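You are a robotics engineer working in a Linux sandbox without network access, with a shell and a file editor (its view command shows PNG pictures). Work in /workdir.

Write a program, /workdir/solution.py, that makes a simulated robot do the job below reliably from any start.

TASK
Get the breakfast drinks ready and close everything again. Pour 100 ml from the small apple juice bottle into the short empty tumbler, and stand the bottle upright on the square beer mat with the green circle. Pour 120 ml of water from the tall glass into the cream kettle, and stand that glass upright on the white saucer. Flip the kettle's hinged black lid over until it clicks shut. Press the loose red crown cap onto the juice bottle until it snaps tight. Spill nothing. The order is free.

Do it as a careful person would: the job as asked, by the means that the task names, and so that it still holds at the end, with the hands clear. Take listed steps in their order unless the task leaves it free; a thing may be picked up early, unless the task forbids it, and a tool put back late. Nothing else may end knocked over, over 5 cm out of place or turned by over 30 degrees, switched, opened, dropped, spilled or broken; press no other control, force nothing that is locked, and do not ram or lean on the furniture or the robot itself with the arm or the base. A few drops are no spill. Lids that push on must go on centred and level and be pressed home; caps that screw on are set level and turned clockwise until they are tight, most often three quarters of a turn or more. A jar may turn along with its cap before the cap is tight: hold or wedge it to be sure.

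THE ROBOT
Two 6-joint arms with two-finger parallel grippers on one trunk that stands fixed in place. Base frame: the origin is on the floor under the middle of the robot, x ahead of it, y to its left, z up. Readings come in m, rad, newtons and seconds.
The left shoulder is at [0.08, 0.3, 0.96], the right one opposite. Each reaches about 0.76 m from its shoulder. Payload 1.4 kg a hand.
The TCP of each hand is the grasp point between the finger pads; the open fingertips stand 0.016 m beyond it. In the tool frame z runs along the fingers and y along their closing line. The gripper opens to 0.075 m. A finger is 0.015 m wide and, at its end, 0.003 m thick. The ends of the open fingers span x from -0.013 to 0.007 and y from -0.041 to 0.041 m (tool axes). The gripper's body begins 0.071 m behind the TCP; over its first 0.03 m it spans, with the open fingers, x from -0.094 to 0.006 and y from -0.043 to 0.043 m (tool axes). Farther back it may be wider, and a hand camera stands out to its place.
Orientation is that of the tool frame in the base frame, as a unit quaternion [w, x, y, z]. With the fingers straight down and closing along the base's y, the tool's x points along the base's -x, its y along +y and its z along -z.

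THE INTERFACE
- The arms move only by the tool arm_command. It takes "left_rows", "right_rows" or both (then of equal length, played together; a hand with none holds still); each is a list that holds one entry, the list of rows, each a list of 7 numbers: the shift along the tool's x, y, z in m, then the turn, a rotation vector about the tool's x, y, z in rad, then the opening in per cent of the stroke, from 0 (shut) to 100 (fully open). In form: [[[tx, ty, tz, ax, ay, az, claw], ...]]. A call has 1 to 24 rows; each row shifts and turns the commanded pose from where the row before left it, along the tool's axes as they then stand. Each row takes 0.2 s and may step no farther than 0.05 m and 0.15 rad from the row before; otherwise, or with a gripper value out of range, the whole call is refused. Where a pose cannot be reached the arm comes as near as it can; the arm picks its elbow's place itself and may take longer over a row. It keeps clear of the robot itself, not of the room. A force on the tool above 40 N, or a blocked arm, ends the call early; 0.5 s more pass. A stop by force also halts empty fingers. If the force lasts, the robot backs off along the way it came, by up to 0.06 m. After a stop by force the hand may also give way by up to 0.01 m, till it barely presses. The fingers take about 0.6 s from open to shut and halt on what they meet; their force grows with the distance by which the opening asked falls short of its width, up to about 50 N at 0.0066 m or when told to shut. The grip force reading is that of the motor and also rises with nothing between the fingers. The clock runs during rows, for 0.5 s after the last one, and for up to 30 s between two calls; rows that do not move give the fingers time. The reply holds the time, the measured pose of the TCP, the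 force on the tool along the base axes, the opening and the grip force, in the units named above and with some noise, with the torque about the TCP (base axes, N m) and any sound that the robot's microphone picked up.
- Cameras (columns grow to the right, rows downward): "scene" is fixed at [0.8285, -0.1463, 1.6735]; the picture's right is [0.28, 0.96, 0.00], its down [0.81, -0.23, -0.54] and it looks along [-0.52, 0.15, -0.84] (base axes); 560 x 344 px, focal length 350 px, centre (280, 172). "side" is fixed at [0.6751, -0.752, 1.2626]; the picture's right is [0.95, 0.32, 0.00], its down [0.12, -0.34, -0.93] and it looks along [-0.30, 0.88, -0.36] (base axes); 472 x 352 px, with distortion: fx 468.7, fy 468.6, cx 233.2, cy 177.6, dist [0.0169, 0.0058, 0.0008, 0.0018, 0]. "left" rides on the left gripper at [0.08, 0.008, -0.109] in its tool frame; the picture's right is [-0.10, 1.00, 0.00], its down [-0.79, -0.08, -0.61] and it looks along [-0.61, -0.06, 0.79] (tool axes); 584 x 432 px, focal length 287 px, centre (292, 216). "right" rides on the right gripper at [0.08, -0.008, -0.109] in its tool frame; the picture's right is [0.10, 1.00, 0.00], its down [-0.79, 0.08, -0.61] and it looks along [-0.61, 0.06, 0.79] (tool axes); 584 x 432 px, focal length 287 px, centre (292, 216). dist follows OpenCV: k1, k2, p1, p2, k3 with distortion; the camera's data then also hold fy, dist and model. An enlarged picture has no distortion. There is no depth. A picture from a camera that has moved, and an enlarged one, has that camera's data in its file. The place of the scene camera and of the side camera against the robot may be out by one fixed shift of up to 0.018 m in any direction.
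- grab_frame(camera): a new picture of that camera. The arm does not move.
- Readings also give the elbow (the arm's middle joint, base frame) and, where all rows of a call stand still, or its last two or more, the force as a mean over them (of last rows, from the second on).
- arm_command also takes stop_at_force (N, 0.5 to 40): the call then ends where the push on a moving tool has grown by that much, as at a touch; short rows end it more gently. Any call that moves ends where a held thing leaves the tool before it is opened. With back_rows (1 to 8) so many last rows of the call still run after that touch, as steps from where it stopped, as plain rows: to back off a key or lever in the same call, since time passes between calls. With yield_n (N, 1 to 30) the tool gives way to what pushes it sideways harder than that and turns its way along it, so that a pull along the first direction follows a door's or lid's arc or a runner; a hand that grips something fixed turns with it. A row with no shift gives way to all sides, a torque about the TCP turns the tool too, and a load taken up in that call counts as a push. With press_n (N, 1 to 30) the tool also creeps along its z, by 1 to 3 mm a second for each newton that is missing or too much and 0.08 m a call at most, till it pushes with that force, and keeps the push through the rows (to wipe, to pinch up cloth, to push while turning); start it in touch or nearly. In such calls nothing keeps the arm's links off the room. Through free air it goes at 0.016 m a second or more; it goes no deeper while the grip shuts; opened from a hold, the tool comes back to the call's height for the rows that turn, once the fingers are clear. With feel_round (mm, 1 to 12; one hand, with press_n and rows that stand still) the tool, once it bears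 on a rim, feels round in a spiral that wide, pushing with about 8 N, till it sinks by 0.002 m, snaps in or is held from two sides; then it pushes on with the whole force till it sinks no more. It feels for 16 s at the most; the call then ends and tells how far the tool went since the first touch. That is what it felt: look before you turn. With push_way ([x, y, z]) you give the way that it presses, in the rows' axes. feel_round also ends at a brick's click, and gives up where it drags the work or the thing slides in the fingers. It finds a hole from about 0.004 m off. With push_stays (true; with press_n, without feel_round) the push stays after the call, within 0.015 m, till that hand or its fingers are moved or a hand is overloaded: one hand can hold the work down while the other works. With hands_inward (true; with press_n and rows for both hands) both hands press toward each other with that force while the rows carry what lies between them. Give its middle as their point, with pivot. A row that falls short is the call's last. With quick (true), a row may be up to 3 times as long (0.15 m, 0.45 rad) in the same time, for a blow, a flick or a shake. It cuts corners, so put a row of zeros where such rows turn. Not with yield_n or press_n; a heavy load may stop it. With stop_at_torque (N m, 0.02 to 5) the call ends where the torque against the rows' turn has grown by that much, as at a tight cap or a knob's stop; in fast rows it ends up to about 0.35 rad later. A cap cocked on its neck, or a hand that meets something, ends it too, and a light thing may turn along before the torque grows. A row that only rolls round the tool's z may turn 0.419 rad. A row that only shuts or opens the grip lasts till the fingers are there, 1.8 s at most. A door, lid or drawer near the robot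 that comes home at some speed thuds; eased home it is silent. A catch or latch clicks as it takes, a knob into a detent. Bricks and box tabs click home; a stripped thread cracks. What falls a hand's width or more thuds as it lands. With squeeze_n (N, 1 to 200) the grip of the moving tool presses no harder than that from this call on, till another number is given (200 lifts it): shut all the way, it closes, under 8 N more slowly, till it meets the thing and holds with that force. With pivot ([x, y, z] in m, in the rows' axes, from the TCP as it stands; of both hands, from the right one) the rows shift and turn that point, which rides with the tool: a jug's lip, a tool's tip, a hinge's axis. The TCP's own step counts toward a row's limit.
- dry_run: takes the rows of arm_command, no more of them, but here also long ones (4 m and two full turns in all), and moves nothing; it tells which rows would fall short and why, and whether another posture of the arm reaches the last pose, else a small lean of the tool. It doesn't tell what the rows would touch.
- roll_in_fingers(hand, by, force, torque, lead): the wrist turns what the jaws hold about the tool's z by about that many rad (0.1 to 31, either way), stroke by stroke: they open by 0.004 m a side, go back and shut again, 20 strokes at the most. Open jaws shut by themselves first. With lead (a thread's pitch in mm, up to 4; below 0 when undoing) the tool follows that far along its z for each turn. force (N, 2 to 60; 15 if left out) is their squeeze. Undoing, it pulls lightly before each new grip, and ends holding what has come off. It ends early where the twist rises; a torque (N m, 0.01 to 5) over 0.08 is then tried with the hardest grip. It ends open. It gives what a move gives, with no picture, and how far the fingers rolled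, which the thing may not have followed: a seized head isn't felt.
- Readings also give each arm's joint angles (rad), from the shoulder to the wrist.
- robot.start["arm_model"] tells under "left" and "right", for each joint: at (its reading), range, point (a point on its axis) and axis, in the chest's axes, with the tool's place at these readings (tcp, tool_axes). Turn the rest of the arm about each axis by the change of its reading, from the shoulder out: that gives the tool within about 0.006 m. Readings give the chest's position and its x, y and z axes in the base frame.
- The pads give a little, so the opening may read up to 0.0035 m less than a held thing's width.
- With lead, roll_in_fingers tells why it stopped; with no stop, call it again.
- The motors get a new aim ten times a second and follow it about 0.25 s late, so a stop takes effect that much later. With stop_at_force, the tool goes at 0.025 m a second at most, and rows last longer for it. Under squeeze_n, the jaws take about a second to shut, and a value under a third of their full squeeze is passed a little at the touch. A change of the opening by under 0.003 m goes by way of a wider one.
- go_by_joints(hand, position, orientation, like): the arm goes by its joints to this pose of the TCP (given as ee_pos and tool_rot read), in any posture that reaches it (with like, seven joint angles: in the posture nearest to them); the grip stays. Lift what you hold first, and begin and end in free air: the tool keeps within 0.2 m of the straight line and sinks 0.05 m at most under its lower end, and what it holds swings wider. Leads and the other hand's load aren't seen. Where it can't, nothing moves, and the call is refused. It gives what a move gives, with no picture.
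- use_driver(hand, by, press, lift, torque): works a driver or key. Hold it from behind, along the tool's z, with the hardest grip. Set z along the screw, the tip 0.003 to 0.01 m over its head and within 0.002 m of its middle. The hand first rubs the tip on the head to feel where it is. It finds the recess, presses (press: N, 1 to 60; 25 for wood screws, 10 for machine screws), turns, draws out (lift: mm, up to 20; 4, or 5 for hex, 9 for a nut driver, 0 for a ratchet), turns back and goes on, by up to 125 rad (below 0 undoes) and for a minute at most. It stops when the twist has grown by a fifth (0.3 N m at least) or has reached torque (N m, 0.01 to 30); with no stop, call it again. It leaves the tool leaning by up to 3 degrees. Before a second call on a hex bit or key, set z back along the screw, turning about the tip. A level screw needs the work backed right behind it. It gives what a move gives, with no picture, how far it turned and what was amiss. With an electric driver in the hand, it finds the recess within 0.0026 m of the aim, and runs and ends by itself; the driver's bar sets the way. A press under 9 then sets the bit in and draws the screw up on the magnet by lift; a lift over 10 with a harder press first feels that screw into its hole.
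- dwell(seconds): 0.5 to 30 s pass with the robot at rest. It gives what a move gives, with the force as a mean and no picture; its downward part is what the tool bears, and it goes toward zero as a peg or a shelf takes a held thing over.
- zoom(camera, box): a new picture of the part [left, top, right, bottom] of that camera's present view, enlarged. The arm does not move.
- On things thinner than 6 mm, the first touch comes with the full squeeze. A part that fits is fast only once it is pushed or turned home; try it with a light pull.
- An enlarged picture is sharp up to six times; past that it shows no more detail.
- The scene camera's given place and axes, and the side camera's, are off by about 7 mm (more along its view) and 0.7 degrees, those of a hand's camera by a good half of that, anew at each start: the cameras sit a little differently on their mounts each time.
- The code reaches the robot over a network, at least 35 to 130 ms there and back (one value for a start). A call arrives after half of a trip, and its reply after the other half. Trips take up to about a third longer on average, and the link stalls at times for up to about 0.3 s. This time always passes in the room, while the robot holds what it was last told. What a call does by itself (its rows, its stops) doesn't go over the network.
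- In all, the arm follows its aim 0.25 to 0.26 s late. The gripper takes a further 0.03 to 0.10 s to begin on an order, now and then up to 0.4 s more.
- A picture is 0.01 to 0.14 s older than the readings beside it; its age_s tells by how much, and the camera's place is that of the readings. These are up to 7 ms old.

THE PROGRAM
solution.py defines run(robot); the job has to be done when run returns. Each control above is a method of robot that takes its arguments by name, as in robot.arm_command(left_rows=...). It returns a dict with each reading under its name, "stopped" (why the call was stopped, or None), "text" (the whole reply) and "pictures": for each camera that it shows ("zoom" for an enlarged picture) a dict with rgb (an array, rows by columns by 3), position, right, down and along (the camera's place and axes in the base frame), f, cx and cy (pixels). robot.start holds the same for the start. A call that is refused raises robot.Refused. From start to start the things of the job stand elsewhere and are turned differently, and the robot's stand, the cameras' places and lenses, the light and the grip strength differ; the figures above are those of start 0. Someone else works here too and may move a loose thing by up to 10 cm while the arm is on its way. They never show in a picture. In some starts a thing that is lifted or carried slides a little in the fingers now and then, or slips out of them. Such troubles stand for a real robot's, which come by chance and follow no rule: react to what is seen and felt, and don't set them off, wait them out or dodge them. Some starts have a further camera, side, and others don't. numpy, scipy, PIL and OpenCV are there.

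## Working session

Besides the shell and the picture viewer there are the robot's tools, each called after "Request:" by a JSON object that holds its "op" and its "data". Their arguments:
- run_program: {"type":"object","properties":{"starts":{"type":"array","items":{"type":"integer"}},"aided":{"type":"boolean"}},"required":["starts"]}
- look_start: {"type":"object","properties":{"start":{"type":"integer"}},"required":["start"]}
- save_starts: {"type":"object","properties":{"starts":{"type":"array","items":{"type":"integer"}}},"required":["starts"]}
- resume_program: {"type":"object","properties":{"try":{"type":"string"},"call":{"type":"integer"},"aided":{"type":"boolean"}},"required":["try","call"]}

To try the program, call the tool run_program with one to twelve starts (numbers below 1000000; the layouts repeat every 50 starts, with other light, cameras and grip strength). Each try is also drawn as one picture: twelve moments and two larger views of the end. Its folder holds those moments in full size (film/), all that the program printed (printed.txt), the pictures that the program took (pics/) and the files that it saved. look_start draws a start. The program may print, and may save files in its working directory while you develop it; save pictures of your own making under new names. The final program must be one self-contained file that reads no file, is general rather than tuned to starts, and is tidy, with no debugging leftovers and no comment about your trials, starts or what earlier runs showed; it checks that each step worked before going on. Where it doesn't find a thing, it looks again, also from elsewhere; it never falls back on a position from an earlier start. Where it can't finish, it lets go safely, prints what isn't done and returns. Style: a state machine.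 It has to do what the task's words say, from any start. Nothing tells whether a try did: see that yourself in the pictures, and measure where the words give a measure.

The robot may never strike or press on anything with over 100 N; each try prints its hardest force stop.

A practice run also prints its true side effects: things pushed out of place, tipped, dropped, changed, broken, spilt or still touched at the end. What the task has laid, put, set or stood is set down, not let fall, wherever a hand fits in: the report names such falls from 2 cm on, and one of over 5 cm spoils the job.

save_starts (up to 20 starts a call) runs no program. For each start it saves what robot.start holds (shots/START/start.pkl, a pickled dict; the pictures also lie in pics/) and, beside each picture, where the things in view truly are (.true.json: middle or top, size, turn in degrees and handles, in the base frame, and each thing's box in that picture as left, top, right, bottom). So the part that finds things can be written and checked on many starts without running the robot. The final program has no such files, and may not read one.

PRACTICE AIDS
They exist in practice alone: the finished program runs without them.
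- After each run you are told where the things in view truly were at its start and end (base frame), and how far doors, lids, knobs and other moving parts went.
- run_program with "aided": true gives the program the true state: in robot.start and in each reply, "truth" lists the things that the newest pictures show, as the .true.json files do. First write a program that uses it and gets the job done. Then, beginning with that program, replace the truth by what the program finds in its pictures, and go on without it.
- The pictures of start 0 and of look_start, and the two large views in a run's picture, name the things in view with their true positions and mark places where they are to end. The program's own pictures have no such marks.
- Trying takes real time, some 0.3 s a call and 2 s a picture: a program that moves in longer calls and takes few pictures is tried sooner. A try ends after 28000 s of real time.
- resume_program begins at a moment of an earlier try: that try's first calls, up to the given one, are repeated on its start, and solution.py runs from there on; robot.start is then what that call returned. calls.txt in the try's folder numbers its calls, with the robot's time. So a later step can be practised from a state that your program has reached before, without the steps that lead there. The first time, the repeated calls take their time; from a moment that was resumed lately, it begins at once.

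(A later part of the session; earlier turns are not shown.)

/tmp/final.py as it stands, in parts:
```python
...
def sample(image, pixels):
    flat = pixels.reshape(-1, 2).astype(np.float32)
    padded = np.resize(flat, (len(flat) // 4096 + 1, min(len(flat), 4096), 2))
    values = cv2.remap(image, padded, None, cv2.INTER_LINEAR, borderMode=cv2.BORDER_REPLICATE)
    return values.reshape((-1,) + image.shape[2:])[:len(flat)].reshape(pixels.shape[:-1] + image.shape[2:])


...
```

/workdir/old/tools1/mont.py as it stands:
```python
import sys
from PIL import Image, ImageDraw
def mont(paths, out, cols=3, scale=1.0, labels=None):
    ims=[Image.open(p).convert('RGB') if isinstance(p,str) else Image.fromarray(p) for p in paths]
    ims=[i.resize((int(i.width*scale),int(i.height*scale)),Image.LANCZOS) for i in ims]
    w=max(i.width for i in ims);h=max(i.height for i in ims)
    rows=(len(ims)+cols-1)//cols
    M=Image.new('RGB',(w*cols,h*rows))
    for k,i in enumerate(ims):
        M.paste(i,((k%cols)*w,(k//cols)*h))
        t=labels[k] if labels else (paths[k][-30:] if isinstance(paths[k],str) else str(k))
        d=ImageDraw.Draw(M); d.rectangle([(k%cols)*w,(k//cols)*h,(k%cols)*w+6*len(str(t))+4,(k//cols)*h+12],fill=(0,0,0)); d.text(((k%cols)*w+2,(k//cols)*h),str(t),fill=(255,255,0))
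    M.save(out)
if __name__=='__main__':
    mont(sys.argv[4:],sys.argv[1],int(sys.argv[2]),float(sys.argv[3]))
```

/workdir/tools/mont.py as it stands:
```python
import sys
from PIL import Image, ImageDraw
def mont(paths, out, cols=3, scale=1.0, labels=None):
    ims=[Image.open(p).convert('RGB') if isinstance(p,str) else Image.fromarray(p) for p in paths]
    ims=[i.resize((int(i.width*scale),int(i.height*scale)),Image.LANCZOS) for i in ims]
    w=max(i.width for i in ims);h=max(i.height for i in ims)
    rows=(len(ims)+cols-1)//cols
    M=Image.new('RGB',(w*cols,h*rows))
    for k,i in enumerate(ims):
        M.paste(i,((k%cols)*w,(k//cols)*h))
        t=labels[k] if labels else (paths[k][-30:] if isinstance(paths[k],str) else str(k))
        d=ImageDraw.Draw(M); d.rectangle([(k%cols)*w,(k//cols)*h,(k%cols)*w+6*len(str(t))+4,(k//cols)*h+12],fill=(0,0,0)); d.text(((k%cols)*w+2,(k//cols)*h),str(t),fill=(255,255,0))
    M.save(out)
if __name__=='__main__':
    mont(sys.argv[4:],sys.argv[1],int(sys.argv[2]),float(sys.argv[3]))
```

Request:
{"op": "run_program", "data": {"starts": [47,48,49,439,489,44,444,438,409,434,422,415]}}

```text
start 47: the program ran to its end; ended at 384 s after 300 calls; force stops 0; side effects: none; picture: runs/070_start47/film.png
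truly, at the start (base frame, m): apple juice bottle middle [0.608, 0.078, 0.841], turned 173.0 degrees; whisky tumbler middle [0.76, 0.248, 0.79], turned -123.0 degrees; beer mat middle [0.499, 0.132, 0.747], turned 99.0 degrees; highball glass middle [0.497, -0.003, 0.821], turned -59.0 degrees; kettle middle [0.59, -0.17, 0.844], turned -161.0 degrees; left saucer middle [0.369, -0.091, 0.753], turned 102.0 degrees; kettle lid middle [0.57, -0.178, 1.002], turned to 81.8 degrees (shut 0.0, open 82.0); crown cap middle [0.4, 0.11, 0.75], turned 90.0 degrees; kettle switch middle [0.536, -0.086, 0.768], turned to 0.0 degrees (shut 0.0, open 14.0)
truly, at the end (base frame, m): apple juice bottle middle [0.498, 0.13, 0.843], turned 173.0 degrees; whisky tumbler middle [0.76, 0.248, 0.79], turned -123.0 degrees; beer mat middle [0.499, 0.132, 0.747], turned 99.0 degrees; highball glass middle [0.366, -0.088, 0.827], turned 16.0 degrees; kettle middle [0.59, -0.17, 0.844], turned -161.0 degrees; left saucer middle [0.369, -0.091, 0.753], turned 102.0 degrees; kettle lid middle [0.617, -0.162, 0.945], turned to -0.0 degrees (shut 0.0, open 82.0); crown cap middle [0.498, 0.13, 0.938], turned 59.0 degrees
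truly, parts that move: kettle lid turns from 0 (shut) to 82 (open) degrees: 81.8 at the start, -0 to 81.8 on the way, -0 at the end; kettle switch turns from 0 (shut) to 14 (open) degrees: 0 at the start, 0 to 0 on the way, 0 at the end
All done.
Poured 100 ml of 100 ml into the tumbler.
Poured 121 ml of 120 ml into the kettle.

start 48: the program ran to its end; ended at 383 s after 310 calls; force stops 0; side effects: none; picture: runs/070_start48/film.png
truly, at the start (base frame, m): apple juice bottle middle [0.604, 0.127, 0.841], turned 165.0 degrees; whisky tumbler middle [0.706, 0.175, 0.79], turned -166.0 degrees; beer mat middle [0.338, 0.239, 0.747], turned -160.0 degrees; highball glass middle [0.464, 0.049, 0.821], turned -113.0 degrees; kettle middle [0.645, -0.154, 0.844], turned 12.0 degrees; left saucer middle [0.426, -0.145, 0.753], turned 119.0 degrees; kettle lid middle [0.666, -0.149, 1.002], turned to 81.8 degrees (shut 0.0, open 82.0); crown cap middle [0.35, 0.11, 0.75], turned 90.0 degrees; kettle switch middle [0.688, -0.244, 0.768], turned to 0.0 degrees (shut 0.0, open 14.0); table menu middle [0.82, 0.19, 0.816], turned -90.0 degrees
truly, at the end (base frame, m): apple juice bottle middle [0.34, 0.236, 0.843], turned 130.0 degrees; whisky tumbler middle [0.706, 0.175, 0.79], turned -165.0 degrees; beer mat middle [0.338, 0.239, 0.747], turned -160.0 degrees; highball glass middle [0.428, -0.147, 0.827], turned -159.0 degrees; kettle middle [0.645, -0.155, 0.844], turned 12.0 degrees; left saucer middle [0.426, -0.145, 0.753], turned 119.0 degrees; kettle lid middle [0.618, -0.16, 0.945], turned to -0.0 degrees (shut 0.0, open 82.0); crown cap middle [0.34, 0.236, 0.938], turned 110.0 degrees
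truly, parts that move: kettle lid turns from 0 (shut) to 82 (open) degrees: 81.8 at the start, -0 to 81.8 on the way, -0 at the end; kettle switch turns from 0 (shut) to 14 (open) degrees: 0 at the start, 0 to 0 on the way, 0 at the end
All done.
Poured 101 ml of 100 ml into the tumbler.
Poured 120 ml of 120 ml into the kettle.

start 49: the program ran to its end; ended at 373 s after 300 calls; force stops 0; side effects: none; picture: runs/070_start49/film.png
truly, at the start (base frame, m): apple juice bottle middle [0.525, 0.004, 0.841], turned -49.0 degrees; whisky tumbler middle [0.674, 0.285, 0.79], turned -86.0 degrees; beer mat middle [0.483, 0.193, 0.747], turned -168.0 degrees; highball glass middle [0.619, -0.056, 0.821], turned 177.0 degrees; kettle middle [0.617, -0.235, 0.844], turned -168.0 degrees; left saucer middle [0.389, -0.067, 0.753], turned -93.0 degrees; kettle lid middle [0.596, -0.24, 1.002], turned to 81.8 degrees (shut 0.0, open 82.0); crown cap middle [0.4, 0.06, 0.75], turned 90.0 degrees
truly, at the end (base frame, m): apple juice bottle middle [0.482, 0.192, 0.843], turned -33.0 degrees; whisky tumbler middle [0.674, 0.285, 0.79], turned -86.0 degrees; beer mat middle [0.483, 0.193, 0.747], turned -168.0 degrees; highball glass middle [0.384, -0.063, 0.827], turned -133.0 degrees; kettle middle [0.617, -0.235, 0.844], turned -169.0 degrees; left saucer middle [0.389, -0.067, 0.753], turned -93.0 degrees; kettle lid middle [0.645, -0.23, 0.945], turned to -0.0 degrees (shut 0.0, open 82.0); crown cap middle [0.482, 0.192, 0.938], turned 166.0 degrees
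truly, parts that move: kettle lid turns from 0 (shut) to 82 (open) degrees: 81.8 at the start, -0 to 81.8 on the way, -0 at the end; kettle switch turns from 0 (shut) to 14 (open) degrees: 0 at the start, 0 to 0 on the way, 0 at the end
All done.
Poured 97 ml of 100 ml into the tumbler.
Poured 119 ml of 120 ml into the kettle.

start 439: the program ran to its end; ended at 491 s after 369 calls; force stops 0; side effects: none; picture: runs/070_start439/film.png
truly, at the start (base frame, m): apple juice bottle middle [0.525, -0.019, 0.841], turned 89.0 degrees; whisky tumbler middle [0.657, 0.206, 0.79], turned -77.0 degrees; beer mat middle [0.435, 0.176, 0.747], turned -45.0 degrees; highball glass middle [0.665, -0.024, 0.821], turned 167.0 degrees; kettle middle [0.565, -0.196, 0.844], turned 89.0 degrees; left saucer middle [0.365, -0.148, 0.753], turned -111.0 degrees; kettle lid middle [0.565, -0.174, 1.002], turned to 81.8 degrees (shut 0.0, open 82.0); crown cap middle [0.4, 0.06, 0.75], turned 90.0 degrees; kettle switch middle [0.662, -0.173, 0.768], turned to 0.0 degrees (shut 0.0, open 14.0)
truly, at the end (base frame, m): apple juice bottle middle [0.43, 0.178, 0.843], turned 131.0 degrees; whisky tumbler middle [0.657, 0.206, 0.79], turned -77.0 degrees; beer mat middle [0.435, 0.176, 0.747], turned -45.0 degrees; highball glass middle [0.363, -0.144, 0.827], turned -100.0 degrees; kettle middle [0.565, -0.196, 0.844], turned 89.0 degrees; left saucer middle [0.365, -0.148, 0.753], turned -111.0 degrees; kettle lid middle [0.565, -0.224, 0.945], turned to -0.0 degrees (shut 0.0, open 82.0); crown cap middle [0.43, 0.178, 0.938], turned 109.0 degrees
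truly, parts that move: kettle lid turns from 0 (shut) to 82 (open) degrees: 81.8 at the start, -0 to 81.8 on the way, -0 at the end; kettle switch turns from 0 (shut) to 14 (open) degrees: 0 at the start, 0 to 0 on the way, 0 at the end
All done.
Poured 99 ml of 100 ml into the tumbler.
Poured 117 ml of 120 ml into the kettle.

start 489: the program ran to its end; ended at 378 s after 294 calls; force stops 0; side effects: none; picture: runs/070_start489/film.png
truly, at the start (base frame, m): apple juice bottle middle [0.525, -0.019, 0.841], turned 89.0 degrees; whisky tumbler middle [0.657, 0.206, 0.79], turned -77.0 degrees; beer mat middle [0.435, 0.176, 0.747], turned -45.0 degrees; highball glass middle [0.665, -0.024, 0.821], turned 167.0 degrees; kettle middle [0.565, -0.196, 0.844], turned 89.0 degrees; left saucer middle [0.365, -0.148, 0.753], turned -111.0 degrees; kettle lid middle [0.565, -0.174, 1.002], turned to 81.8 degrees (shut 0.0, open 82.0); crown cap middle [0.4, 0.06, 0.75], turned 90.0 degrees; kettle switch middle [0.662, -0.173, 0.768], turned to 0.0 degrees (shut 0.0, open 14.0)
truly, at the end (base frame, m): apple juice bottle middle [0.438, 0.177, 0.843], turned 135.0 degrees; whisky tumbler middle [0.657, 0.206, 0.79], turned -77.0 degrees; beer mat middle [0.435, 0.176, 0.747], turned -45.0 degrees; highball glass middle [0.358, -0.146, 0.828], turned -109.0 degrees; kettle middle [0.565, -0.196, 0.844], turned 89.0 degrees; left saucer middle [0.365, -0.148, 0.753], turned -111.0 degrees; kettle lid middle [0.565, -0.224, 0.945], turned to -0.0 degrees (shut 0.0, open 82.0); crown cap middle [0.438, 0.177, 0.938], turned 110.0 degrees
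truly, parts that move: kettle lid turns from 0 (shut) to 82 (open) degrees: 81.8 at the start, -0 to 81.8 on the way, -0 at the end; kettle switch turns from 0 (shut) to 14 (open) degrees: 0 at the start, 0 to 0 on the way, 0 at the end
All done.
Poured 100 ml of 100 ml into the tumbler.
Poured 120 ml of 120 ml into the kettle.

start 44: the program ran to its end; ended at 408 s after 326 calls; force stops 0; side effects: none; picture: runs/070_start44/film.png
truly, at the start (base frame, m): apple juice bottle middle [0.442, 0.15, 0.841], turned -82.0 degrees; whisky tumbler middle [0.726, 0.193, 0.79], turned 166.0 degrees; beer mat middle [0.408, 0.301, 0.747], turned -48.0 degrees; highball glass middle [0.577, 0.007, 0.821], turned 115.0 degrees; kettle middle [0.555, -0.181, 0.844], turned 1.0 degrees; left saucer middle [0.31, -0.117, 0.753], turned -86.0 degrees; kettle lid middle [0.577, -0.18, 1.002], turned to 81.8 degrees (shut 0.0, open 82.0); kettle switch middle [0.58, -0.277, 0.768], turned to 0.0 degrees (shut 0.0, open 14.0); crown cap middle [0.35, 0.11, 0.75], turned 90.0 degrees; table menu middle [0.82, 0.19, 0.816], turned -90.0 degrees
truly, at the end (base frame, m): apple juice bottle middle [0.411, 0.304, 0.843], turned -38.0 degrees; whisky tumbler middle [0.726, 0.193, 0.79], turned 166.0 degrees; beer mat middle [0.408, 0.301, 0.747], turned -48.0 degrees; highball glass middle [0.308, -0.121, 0.827], turned 50.0 degrees; kettle middle [0.555, -0.181, 0.844], turned 1.0 degrees; left saucer middle [0.31, -0.117, 0.753], turned -86.0 degrees; kettle lid middle [0.527, -0.18, 0.945], turned to -0.0 degrees (shut 0.0, open 82.0); crown cap middle [0.411, 0.304, 0.938], turned -123.0 degrees
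truly, parts that move: kettle lid turns from 0 (shut) to 82 (open) degrees: 81.8 at the start, -0 to 81.8 on the way, -0 at the end; kettle switch turns from 0 (shut) to 14 (open) degrees: 0 at the start, 0 to 0 on the way, 0 at the end
All done.
Poured 99 ml of 100 ml into the tumbler.
Poured 122 ml of 120 ml into the kettle.

start 444: the program ran to its end; ended at 426 s after 348 calls; force stops 0; side effects: none; picture: runs/070_start444/film.png
truly, at the start (base frame, m): apple juice bottle middle [0.442, 0.15, 0.841], turned -82.0 degrees; whisky tumbler middle [0.726, 0.193, 0.79], turned 166.0 degrees; beer mat middle [0.408, 0.301, 0.747], turned -48.0 degrees; highball glass middle [0.577, 0.007, 0.821], turned 115.0 degrees; kettle middle [0.555, -0.181, 0.844], turned 1.0 degrees; left saucer middle [0.31, -0.117, 0.753], turned -86.0 degrees; kettle lid middle [0.577, -0.18, 1.002], turned to 81.8 degrees (shut 0.0, open 82.0); kettle switch middle [0.58, -0.277, 0.768], turned to 0.0 degrees (shut 0.0, open 14.0); crown cap middle [0.35, 0.11, 0.75], turned 90.0 degrees; table menu middle [0.82, 0.19, 0.816], turned -90.0 degrees
truly, at the end (base frame, m): apple juice bottle middle [0.413, 0.302, 0.843], turned -38.0 degrees; whisky tumbler middle [0.726, 0.193, 0.79], turned 166.0 degrees; beer mat middle [0.408, 0.301, 0.747], turned -48.0 degrees; highball glass middle [0.303, -0.116, 0.828], turned 64.0 degrees; kettle middle [0.555, -0.181, 0.844], turned 0.0 degrees; left saucer middle [0.309, -0.122, 0.753], turned -81.0 degrees; kettle lid middle [0.527, -0.18, 0.945], turned to -0.0 degrees (shut 0.0, open 82.0); crown cap middle [0.413, 0.302, 0.938], turned 127.0 degrees
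truly, parts that move: kettle lid turns from 0 (shut) to 82 (open) degrees: 81.8 at the start, -0 to 81.8 on the way, -0 at the end; kettle switch turns from 0 (shut) to 14 (open) degrees: 0 at the start, 0 to 0 on the way, 0 at the end
All done.
Poured 96 ml of 100 ml into the tumbler.
Poured 118 ml of 120 ml into the kettle.

start 438: the program ran to its end; ended at 367 s after 282 calls; force stops 0; side effects: none; picture: runs/070_start438/film.png
truly, at the start (base frame, m): apple juice bottle middle [0.527, 0.303, 0.841], turned -127.0 degrees; whisky tumbler middle [0.672, 0.205, 0.79], turned -95.0 degrees; beer mat middle [0.429, 0.302, 0.747], turned -83.0 degrees; highball glass middle [0.562, 0.161, 0.821], turned -20.0 degrees; kettle middle [0.558, -0.087, 0.844], turned 171.0 degrees; left saucer middle [0.337, -0.151, 0.753], turned -64.0 degrees; kettle lid middle [0.536, -0.084, 1.002], turned to 81.8 degrees (shut 0.0, open 82.0); kettle switch middle [0.55, 0.012, 0.768], turned to 0.0 degrees (shut 0.0, open 14.0); crown cap middle [0.35, 0.16, 0.75], turned 90.0 degrees
truly, at the end (base frame, m): apple juice bottle middle [0.43, 0.298, 0.843], turned -144.0 degrees; whisky tumbler middle [0.672, 0.205, 0.79], turned -95.0 degrees; beer mat middle [0.429, 0.302, 0.747], turned -83.0 degrees; highball glass middle [0.333, -0.151, 0.827], turned 14.0 degrees; kettle middle [0.558, -0.087, 0.844], turned 171.0 degrees; left saucer middle [0.337, -0.151, 0.753], turned -64.0 degrees; kettle lid middle [0.586, -0.092, 0.945], turned to -0.0 degrees (shut 0.0, open 82.0); crown cap middle [0.43, 0.298, 0.938], turned 115.0 degrees
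truly, parts that move: kettle lid turns from 0 (shut) to 82 (open) degrees: 81.8 at the start, -0 to 81.8 on the way, -0 at the end; kettle switch turns from 0 (shut) to 14 (open) degrees: 0 at the start, 0 to 0 on the way, 0 at the end
All done.
Poured 99 ml of 100 ml into the tumbler.
Poured 117 ml of 120 ml into the kettle.

start 409: the program ran to its end; ended at 353 s after 282 calls; force stops 0; side effects: none; picture: runs/070_start409/film.png
truly, at the start (base frame, m): apple juice bottle middle [0.646, -0.024, 0.841], turned -76.0 degrees; whisky tumbler middle [0.739, 0.278, 0.79], turned -143.0 degrees; beer mat middle [0.472, 0.236, 0.747], turned -87.0 degrees; highball glass middle [0.551, -0.028, 0.821], turned 102.0 degrees; kettle middle [0.672, -0.23, 0.844], turned -3.0 degrees; left saucer middle [0.45, -0.232, 0.753], turned 52.0 degrees; kettle lid middle [0.694, -0.231, 1.002], turned to 81.8 degrees (shut 0.0, open 82.0); crown cap middle [0.4, 0.06, 0.75], turned 90.0 degrees; kettle switch middle [0.691, -0.328, 0.768], turned to 0.0 degrees (shut 0.0, open 14.0)
truly, at the end (base frame, m): apple juice bottle middle [0.471, 0.234, 0.843], turned -62.0 degrees; whisky tumbler middle [0.739, 0.278, 0.79], turned -143.0 degrees; beer mat middle [0.472, 0.236, 0.747], turned -87.0 degrees; highball glass middle [0.455, -0.226, 0.828], turned 105.0 degrees; kettle middle [0.673, -0.23, 0.844], turned -3.0 degrees; left saucer middle [0.45, -0.232, 0.753], turned 52.0 degrees; kettle lid middle [0.645, -0.228, 0.945], turned to -0.0 degrees (shut 0.0, open 82.0); crown cap middle [0.471, 0.234, 0.938], turned 116.0 degrees
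truly, parts that move: kettle lid turns from 0 (shut) to 82 (open) degrees: 81.8 at the start, -0 to 82 on the way, -0 at the end; kettle switch turns from 0 (shut) to 14 (open) degrees: 0 at the start, 0 to 0 on the way, 0 at the end
All done.
Poured 99 ml of 100 ml into the tumbler.
Poured 127 ml of 120 ml into the kettle.

start 434: the program ran to its end; ended at 367 s after 281 calls; force stops 0; side effects: none; picture: runs/070_start434/film.png
truly, at the start (base frame, m): apple juice bottle middle [0.599, 0.041, 0.841], turned -55.0 degrees; whisky tumbler middle [0.533, 0.316, 0.79], turned -102.0 degrees; beer mat middle [0.392, 0.234, 0.747], turned 153.0 degrees; highball glass middle [0.362, 0.033, 0.821], turned 136.0 degrees; kettle middle [0.595, -0.095, 0.844], turned -178.0 degrees; left saucer middle [0.319, -0.184, 0.753], turned -4.0 degrees; kettle lid middle [0.573, -0.096, 1.002], turned to 81.8 degrees (shut 0.0, open 82.0); crown cap middle [0.35, 0.11, 0.75], turned 90.0 degrees; kettle switch middle [0.568, 0.001, 0.768], turned to 0.0 degrees (shut 0.0, open 14.0); table menu middle [0.82, 0.19, 0.816], turned -90.0 degrees
truly, at the end (base frame, m): apple juice bottle middle [0.397, 0.231, 0.843], turned -23.0 degrees; whisky tumbler middle [0.533, 0.316, 0.79], turned -102.0 degrees; beer mat middle [0.392, 0.234, 0.747], turned 153.0 degrees; highball glass middle [0.32, -0.18, 0.827], turned 156.0 degrees; kettle middle [0.595, -0.095, 0.844], turned -178.0 degrees; left saucer middle [0.319, -0.184, 0.753], turned -4.0 degrees; kettle lid middle [0.623, -0.095, 0.945], turned to -0.0 degrees (shut 0.0, open 82.0); crown cap middle [0.397, 0.231, 0.938], turned 111.0 degrees
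truly, parts that move: kettle lid turns from 0 (shut) to 82 (open) degrees: 81.8 at the start, -0 to 81.8 on the way, -0 at the end; kettle switch turns from 0 (shut) to 14 (open) degrees: 0 at the start, 0 to 0 on the way, 0 at the end
All done.
Poured 100 ml of 100 ml into the tumbler.
Poured 125 ml of 120 ml into the kettle.

start 422: the program ran to its end; ended at 423 s after 336 calls; force stops 0; side effects: none; picture: runs/070_start422/film.png
truly, at the start (base frame, m): apple juice bottle middle [0.599, 0.096, 0.841], turned -93.0 degrees; whisky tumbler middle [0.614, 0.291, 0.79], turned -16.0 degrees; beer mat middle [0.375, 0.274, 0.747], turned -4.0 degrees; highball glass middle [0.541, 0.181, 0.821], turned -150.0 degrees; kettle middle [0.607, -0.122, 0.844], turned 1.0 degrees; left saucer middle [0.371, -0.098, 0.753], turned -152.0 degrees; kettle lid middle [0.629, -0.121, 1.002], turned to 81.8 degrees (shut 0.0, open 82.0); crown cap middle [0.4, 0.16, 0.75], turned 90.0 degrees; kettle switch middle [0.633, -0.218, 0.768], turned to 0.0 degrees (shut 0.0, open 14.0)
truly, at the end (base frame, m): apple juice bottle middle [0.38, 0.272, 0.843], turned -110.0 degrees; whisky tumbler middle [0.614, 0.291, 0.79], turned -16.0 degrees; beer mat middle [0.375, 0.274, 0.747], turned -4.0 degrees; highball glass middle [0.369, -0.101, 0.827], turned -171.0 degrees; kettle middle [0.607, -0.122, 0.844], turned 1.0 degrees; left saucer middle [0.371, -0.098, 0.753], turned -152.0 degrees; kettle lid middle [0.579, -0.121, 0.945], turned to -0.0 degrees (shut 0.0, open 82.0); crown cap middle [0.38, 0.272, 0.938], turned 110.0 degrees
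truly, parts that move: kettle lid turns from 0 (shut) to 82 (open) degrees: 81.8 at the start, -0 to 81.8 on the way, -0 at the end; kettle switch turns from 0 (shut) to 14 (open) degrees: 0 at the start, 0 to 0 on the way, 0 at the end
Trouble with the glass: the glass slipped in the fingers
All done.
Poured 101 ml of 100 ml into the tumbler.
Poured 120 ml of 120 ml into the kettle.

start 415: the program ran to its end; ended at 407 s after 303 calls; force stops 0; side effects: none; picture: runs/070_start415/film.png
truly, at the start (base frame, m): apple juice bottle middle [0.486, 0.042, 0.841], turned 112.0 degrees; whisky tumbler middle [0.697, 0.256, 0.79], turned 50.0 degrees; beer mat middle [0.389, 0.272, 0.747], turned 69.0 degrees; highball glass middle [0.596, 0.036, 0.821], turned 169.0 degrees; kettle middle [0.679, -0.178, 0.844], turned -17.0 degrees; left saucer middle [0.398, -0.194, 0.753], turned 90.0 degrees; kettle lid middle [0.7, -0.184, 1.002], turned to 81.8 degrees (shut 0.0, open 82.0); crown cap middle [0.35, 0.11, 0.75], turned 90.0 degrees; kettle switch middle [0.675, -0.277, 0.768], turned to 0.0 degrees (shut 0.0, open 14.0); table menu middle [0.82, 0.19, 0.816], turned -90.0 degrees
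truly, at the end (base frame, m): apple juice bottle middle [0.39, 0.269, 0.843], turned 117.0 degrees; whisky tumbler middle [0.697, 0.256, 0.79], turned 50.0 degrees; beer mat middle [0.389, 0.272, 0.747], turned 69.0 degrees; highball glass middle [0.396, -0.189, 0.827], turned -171.0 degrees; kettle middle [0.679, -0.178, 0.844], turned -17.0 degrees; left saucer middle [0.398, -0.194, 0.753], turned 90.0 degrees; kettle lid middle [0.652, -0.169, 0.945], turned to -0.0 degrees (shut 0.0, open 82.0); crown cap middle [0.39, 0.269, 0.938], turned -128.0 degrees
truly, parts that move: kettle lid turns from 0 (shut) to 82 (open) degrees: 81.8 at the start, -0 to 81.8 on the way, -0 at the end; kettle switch turns from 0 (shut) to 14 (open) degrees: 0 at the start, 0 to 0 on the way, 0 at the end
All done.
Poured 97 ml of 100 ml into the tumbler.
Poured 120 ml of 120 ml into the kettle.
```

```bash
cd /workdir; export OMP_NUM_THREADS=1; for d in runs/070_*; do echo "== $d"; grep -E "lid plan|heard|POURED|CHECKED|TROUBLE|standing off" $d/out.txt | sed 's/ \+/ /g; s/REPLY //; s/None//; s/true.*//' | cut -c1-75 | tr '\n' '|'; echo; done; wc -l /tmp/pc.txt; grep -E "NONE|Error| -[0-9]+ .*\[" /tmp/pc.txt | grep -E "NONE|Error|p ?[0-9]+ +(-|[0-9]+ +-|[0-9]+ +[0-9]+ +-)|l[lr] +-|\[-[0-9]+ [0-9]" | cut -c1-200; python3 tools/mont.py view/m.png 4 0.75 runs/070_*/film/11_*.png
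```

```text
== runs/070_start409
[49] standing off by [225.4] |[87] POURED glass 88.0 (expected 90.0) error now -0.18|[107] POURED glass 126.3 (expected 120.0) error now 0.14|[137] CHECKED glass 128.58991670368866 was 126.3|[137] standing off by [5.4] |[141] lid plan right [-382.3, 14.4] [60.5, -22.3] [46. 4. 43. 34. 70.]|[147] arm_command  ['heard: click']|[155] standing off by [312.6] |[189] POURED bottle 67.5 (expected 72.0) error now -0.31|[207] POURED bottle 98.8 (expected 100.0) error now -0.37|[236] CHECKED bottle 98.75530124224048 was 98.8|[236] standing off by [1.1] |[269] arm_command  ['heard: snap']|[278] standing off by [5.4] |[282] standing off by [1.1] |
== runs/070_start415
[47] standing off by [250.0] |[82] POURED bottle 67.5 (expected 72.0) error now -0.32|[100] POURED bottle 97.8 (expected 100.0) error now -0.41|[127] CHECKED bottle 96.8373259841991 was 97.8|[127] standing off by [1.8] |[131] standing off by [303.6] |[165] POURED glass 92.6 (expected 90.0) error now 0.24|[185] POURED glass 119.6 (expected 120.0) error now 0.21|[215] CHECKED glass 120.12202213994746 was 119.6|[215] standing off by [0.6] |[219] lid plan right [-291.8, 27.2] [65.7, -25.0] [61. -0. 52. 39. -0.]|[226] arm_command  ['heard: click']|[290] arm_command  ['heard: snap']|[299] standing off by [0.6] |[303] standing off by [1.8] |
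== runs/070_start422
[49] standing off by [325.9] |[62] TROUBLE Trouble('the glass slipped in the fingers') |[79] standing off by [331.2] |[102] standing off by [325.3] |[137] POURED glass 90.9 (expected 90.0) error now 0.08|[165] POURED glass 119.5 (expected 120.0) error now 0.05|[189] CHECKED glass 119.52517662580283 was 119.5|[189] standing off by [5.8] |[193] lid plan right [22.5, 27.4] [65.2, -24.3] [68. 2. 52. 52. 58.]|[199] arm_command  ['heard: click']|[207] standing off by [287.8] |[240] POURED bottle 77.8 (expected 72.0) error now 0.40|[258] POURED bottle 100.7 (expected 100.0) error now 0.43|[285] CHECKED bottle 100.6760583967079 was 100.7|[285] standing off by [5.3] |[323] arm_command  ['heard: snap']|[332] standing off by [5.8] |[336] standing off by [5.3] |
== runs/070_start434
[49] standing off by [284.1] |[84] POURED bottle 75.9 (expected 72.0) error now 0.27|[102] POURED bottle 100.7 (expected 92.2) error now 0.73|[129] CHECKED bottle 99.7151443335624 was 100.7|[129] standing off by [6.7] |[133] standing off by [220.3] |[169] POURED glass 85.7 (expected 90.0) error now -0.40|[189] POURED glass 125.7 (expected 120.0) error now -0.10|[219] CHECKED glass 124.58780491772407 was 125.7|[219] standing off by [1.1] |[223] lid plan right [38.5, 45.2] [55.8, 30.9] [34. 52. 35. 54. -3.]|[229] arm_command  ['heard: click']|[268] arm_command  ['heard: snap']|[277] standing off by [1.1] |[281] standing off by [6.7] |
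== runs/070_start438
[53] standing off by [385.4] |[90] POURED glass 91.4 (expected 85.1) error now 0.58|[110] POURED glass 116.1 (expected 115.7) error now 0.60|[138] CHECKED glass 117.21946982343124 was 116.1|[138] standing off by [3.9] |[142] lid plan right [41.3, 45.3] [55.4, 30.8] [37. 54. 37. 55. -2.]|[149] arm_command  ['heard: click']|[157] standing off by [98.8] |[191] POURED bottle 72.2 (expected 72.0) error now 0.01|[209] POURED bottle 99.7 (expected 100.0) error now -0.00|[238] CHECKED bottle 98.75530124224048 was 99.7|[238] standing off by [2.5] |[269] arm_command  ['heard: snap']|[278] standing off by [3.9] |[282] standing off by [2.5] |
== runs/070_start439
[49] standing off by [217.0] |[96] POURED bottle 66.5 (expected 72.0) error now -0.38|[126] POURED bottle 98.8 (expected 95.0) error now -0.21|[150] CHECKED bottle 98.75530124224048 was 98.8|[150] standing off by [0.3] |[154] standing off by [327.9] |[189] POURED glass 97.9 (expected 84.8) error now 1.19|[209] POURED glass 117.3 (expected 119.7) error now 1.03|[248] CHECKED glass 116.75620165472014 was 117.3|[248] standing off by [9.1] |[286] standing off by [2.5] |[290] lid plan right [32.6, 45.7] [64.3, 30.2] [-31. 51. -32. 55. -13.]|[296] arm_command  ['heard: click']|[356] arm_command  ['heard: snap']|[365] standing off by [2.5] |[369] standing off by [0.3] |
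== runs/070_start44
[47] standing off by [156.4] |[81] POURED bottle 66.5 (expected 72.0) error now -0.38|[99] POURED bottle 99.7 (expected 100.0) error now -0.39|[128] CHECKED bottle 98.75530124224048 was 99.7|[128] standing off by [2.4] |[132] standing off by [293.9] |[169] POURED glass 89.2 (expected 107.1) error now -1.62|[190] POURED glass 108.7 (expected 105.0) error now -1.39|[211] POURED glass 121.3 (expected 126.4) error now -1.79|[239] CHECKED glass 122.96779035569236 was 121.3|[239] standing off by [4.2] |[243] lid plan right [30.9, 35.0] [63.7, -25.0] [75. 15. 77. 61. 75.]|[249] arm_command  ['heard: click']|[313] arm_command  ['heard: snap']|[322] standing off by [4.2] |[326] standing off by [2.4] |
== runs/070_start444
[49] standing off by [294.1] |[86] POURED glass 89.2 (expected 90.0) error now -0.07|[115] POURED glass 116.7 (expected 120.0) error now -0.25|[143] CHECKED glass 120.12202213994746 was 116.7|[143] standing off by [15.5] |[180] standing off by [2.0] |[184] lid plan right [29.4, 35.4] [68.9, -24.5] [63. 33. 67. 56. 63.]|[190] arm_command  ['heard: click']|[198] standing off by [155.0] |[232] POURED bottle 69.3 (expected 72.0) error now -0.18|[250] POURED bottle 96.8 (expected 100.0) error now -0.33|[279] CHECKED bottle 94.92213060734638 was 96.8|[279] standing off by [4.3] |[335] arm_command  ['heard: snap']|[344] standing off by [2.0] |[348] standing off by [4.3] |
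== runs/070_start47
[47] standing off by [155.5] |[84] POURED glass 95.5 (expected 90.0) error now 0.50|[104] POURED glass 120.7 (expected 120.0) error now 0.54|[132] CHECKED glass 120.69152162468393 was 120.7|[132] standing off by [1.8] |[136] lid plan right [35.5, 45.2] [56.8, -30.9] [-12. 51. -13. 53. -3.]|[143] arm_command  ['heard: click']|[151] standing off by [123.7] |[197] POURED bottle 73.1 (expected 72.0) error now 0.08|[227] POURED bottle 99.7 (expected 100.0) error now 0.06|[251] CHECKED bottle 99.7151443335624 was 99.7|[251] standing off by [0.5] |[287] arm_command  ['heard: snap']|[296] standing off by [1.8] |[300] standing off by [0.5] |
== runs/070_start48
[51] standing off by [198.6] |[86] POURED glass 85.7 (expected 90.0) error now -0.39|[106] POURED glass 119.5 (expected 120.0) error now -0.42|[134] CHECKED glass 120.0946761105393 was 119.5|[134] standing off by [3.0] |[138] lid plan left [20.1, 15.4] [66.5, 25.3] [-66. -0. -66. 36. 85.]|[146] arm_command  ['heard: click']|[155] standing off by [289.1] |[191] POURED bottle 70.3 (expected 72.0) error now -0.12|[210] POURED bottle 100.7 (expected 100.0) error now -0.09|[239] CHECKED bottle 100.6760583967079 was 100.7|[239] standing off by [2.2] |[296] arm_command  ['heard: snap']|[306] standing off by [3.0] |[310] standing off by [2.2] |
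== runs/070_start489
[47] standing off by [214.8] |[82] POURED bottle 61.9 (expected 72.0) error now -0.71|[100] POURED bottle 100.7 (expected 100.0) error now -0.69|[129] CHECKED bottle 99.7151443335624 was 100.7|[129] standing off by [0.6] |[133] standing off by [325.6] |[171] POURED glass 90.3 (expected 90.0) error now 0.03|[222] POURED glass 119.5 (expected 120.0) error now 0.00|[229] CHECKED glass 119.52517662580283 was 119.5|[229] standing off by [2.1] |[233] lid plan right [33.2, 45.7] [63.5, 29.9] [-35. 50. -36. 55. -5.]|[239] arm_command  ['heard: click']|[281] arm_command  ['heard: snap']|[290] standing off by [2.1] |[294] standing off by [0.6] |
== runs/070_start49
[49] standing off by [194.2] |[82] POURED bottle 75.0 (expected 72.0) error now 0.20|[100] POURED bottle 97.8 (expected 100.0) error now 0.09|[127] CHECKED bottle 95.87913872682775 was 97.8|[127] standing off by [0.4] |[131] standing off by [232.6] |[165] POURED glass 90.9 (expected 90.0) error now 0.08|[185] POURED glass 118.9 (expected 120.0) error now 0.02|[215] CHECKED glass 119.49783059639466 was 118.9|[215] standing off by [0.7] |[219] lid plan right [17.7, 44.7] [52.2, -29.5] [-21. 49. -20. 53. -0.]|[226] arm_command  ['heard: click']|[287] arm_command  ['heard: snap']|[296] standing off by [0.7] |[300] standing off by [0.4] |
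94 /tmp/pc.txt
34/2 | gr p15 30 20 23 g147 [34 36 33 36] | lr 45 [19 37] | bl p21 -27 34 23 g 50 [43 24 30 39] | cl p12 35 35 [38 38 34]  tumbler[ 45. -48.] 33s
```

View /workdir/view/m.png

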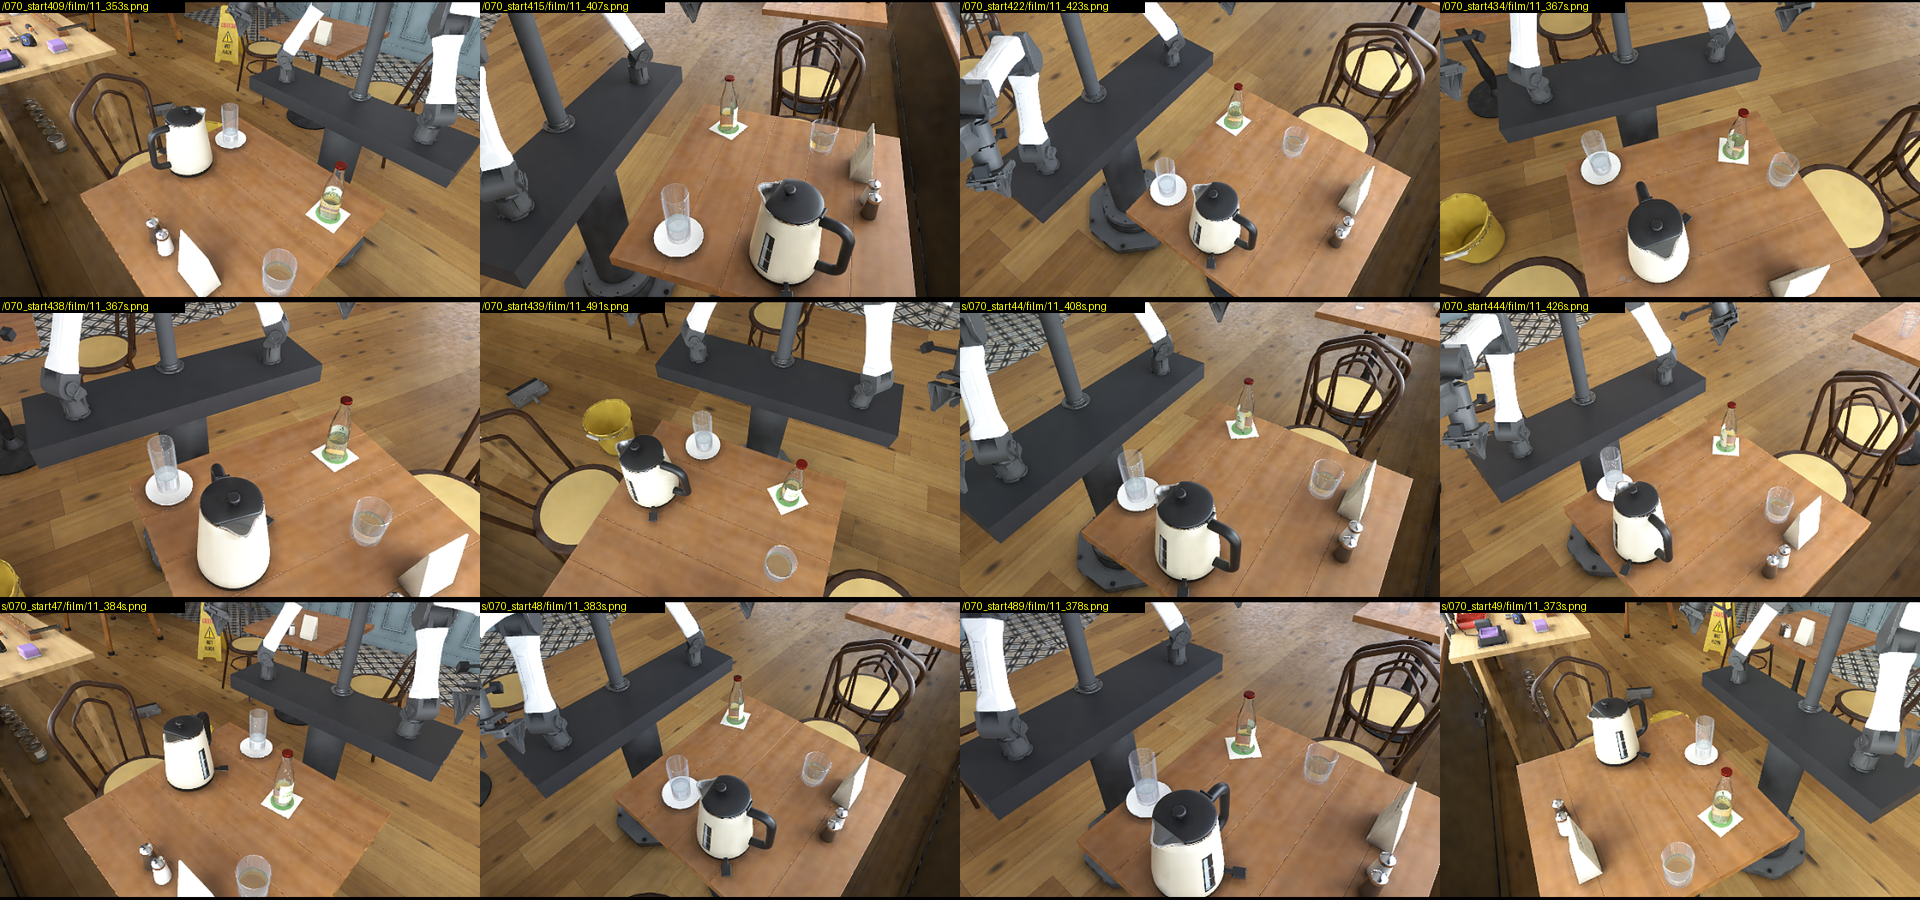

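```bash
cd /workdir; pkill -f tools/fuzz.py; python3 tools/final.py; cp solution.py old/final_071.py; wc -l solution.py; awk 'length>120' solution.py | wc -l; grep -nE "say\(|dump\(|open\(|pickle|truth|TRUE|Rec\b|import " solution.py; diff old/final_067.py solution.py | grep '^>' | cut -c3- | sed -n '1,22p;84,170p'; python3 -c "
import random,glob
tried={int(d.split('start')[1]) for d in glob.glob('/workdir/runs/*_start*') if d.split('start')[1].isdigit()}
r=random.SystemRandom(); L=r.sample(range(50),12); S=[50*r.randrange(20,19999)+l for l in L]; print(S,[s%50 for s in S],set(S)&tried)"
```

```text
UNUSED LOCAL row aims_for
2075 lines
2074 solution.py
0
7:import re
8:from collections import Counter
9:from copy import copy
10:from dataclasses import dataclass
11:from functools import partial
13:import cv2
14:import numpy as np
15:from scipy.sparse import csr_matrix
16:from scipy.sparse.csgraph import dijkstra
17:from scipy.spatial.transform import Rotation
from scipy.sparse import csr_matrix
from scipy.sparse.csgraph import dijkstra
def stride(a, b):
    """One measure of how far poses are apart."""
    distance, angle = gap_between(a, b)
    return distance + 0.1 * angle


MOST_LACK, MOST_LEGS = 0.018, 2000
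RANDOM = np.random.default_rng(0)
        """The poses of a short, free path, or None."""
        trip, best, least = Trip(self, start, goal, balls, load), None, MOST_LACK
        for ways in (trip.plain_ways, trip.winding_ways):
            for poses in map(trip.poses_of, ways()):
                lack = trip.shortfall(poses)
                if lack <= 0:
                    return poses
                if lack < least:
                    best, least = poses, lack
        return best


    for spread in np.repeat([0.12, 0.08, 0.08, 0.04, 0.04, 0.02], rounds):
        samples = np.vstack([best, np.repeat(best, 20, 0) + RANDOM.normal(0, spread, (240, len(low))) * (high - low)])
def plan_lid(space, kettle, misses=0):
    """The best stroke that folds the lid shut, in a space without the lid; also its merit.

    The fingers reach the farther in from the lid's edge the more they have to hook round it, and after a miss.
    """
    balls, allowances = hand_balls(0)[4:], np.array([0.014, 0.035, 0.035, 0.025, 0.015, 0.012])
        room[good] = np.minimum(space.room(tools[good], balls) + 0.01, from_lid + allowances).min(1)
        hooking = np.maximum((to_lid[1] @ tools[:, 1])[:, 2, 2] + 0.4, 0)
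        depth = 0.025 + 0.007 * hooking + 0.004 * min(misses, 2)
        amiss = np.maximum(np.hypot(reach - LID_MIDDLE, aside) + depth - LID_RADIUS,
                           0.026 - np.hypot(reach + LID_KNOB[0], aside))
        return (np.minimum(room, AMPLE) + 0.2 * np.minimum(slack.min(1) - 0.08, 0) - 2 * np.maximum(amiss, 0)
                + 0.1 * reach + 0.006 * np.sin(last_pitch)
    low, high = [0.05, -0.036, -1.9, -0.1, -1.9, 0.3, -1.9], [0.09, 0.036, 1.9, 1.5, 1.9, 1.5, 1.9]
    return search(merit_of, low, high, 5000, rounds=3)
        self.aim = self.reading if reply["stopped"] else aim
            path = self.space(arm.hand).route(arm.goal, tool, arm.balls())
            if path is not None:
                arm.travel(path)
MOST_PULSES, MOST_TROUBLES, MOST_STEPS, PATIENCE = 6, 6, 60, 3
        self.to_do, self.part = ["survey", "bottle", "glass", "lid", "cap"], "survey"
        self.steps, self.troubles, self.misses = Counter(), Counter(), Counter()
    @property
    def least_merit(self):
        """The least that a plan must be worth; a part that has waited for the others may go ahead with less room."""
        return LEAST_MERIT * (1 + self.troubles[self.part] // PATIENCE)

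        self.part = min(parts, key=lambda part: self.troubles[part] // PATIENCE)
        if merit < self.least_merit:
        if worth(merit) < self.least_merit:
        if worth(merit) < self.least_merit:
        options = [(*plan_lid(table.space(hand, ["lid"]), kettle, self.misses[hand]), arm)
                   for hand, arm in self.arms.items()]
        choice, merit, arm = max(options, key=lambda option: option[1] - 0.004 * self.misses[option[2].hand])
        if merit < self.least_merit:
        self.arm, arm.opening, arm.heard = arm, 0.0, ""
        angle = LID_BEHIND
            self.misses[arm.hand] += 1
[513186, 527331, 15905, 117269, 373158, 802464, 277360, 633148, 543987, 748729, 850859, 111150] [36, 31, 5, 19, 8, 14, 10, 48, 37, 29, 9, 0] set()
```

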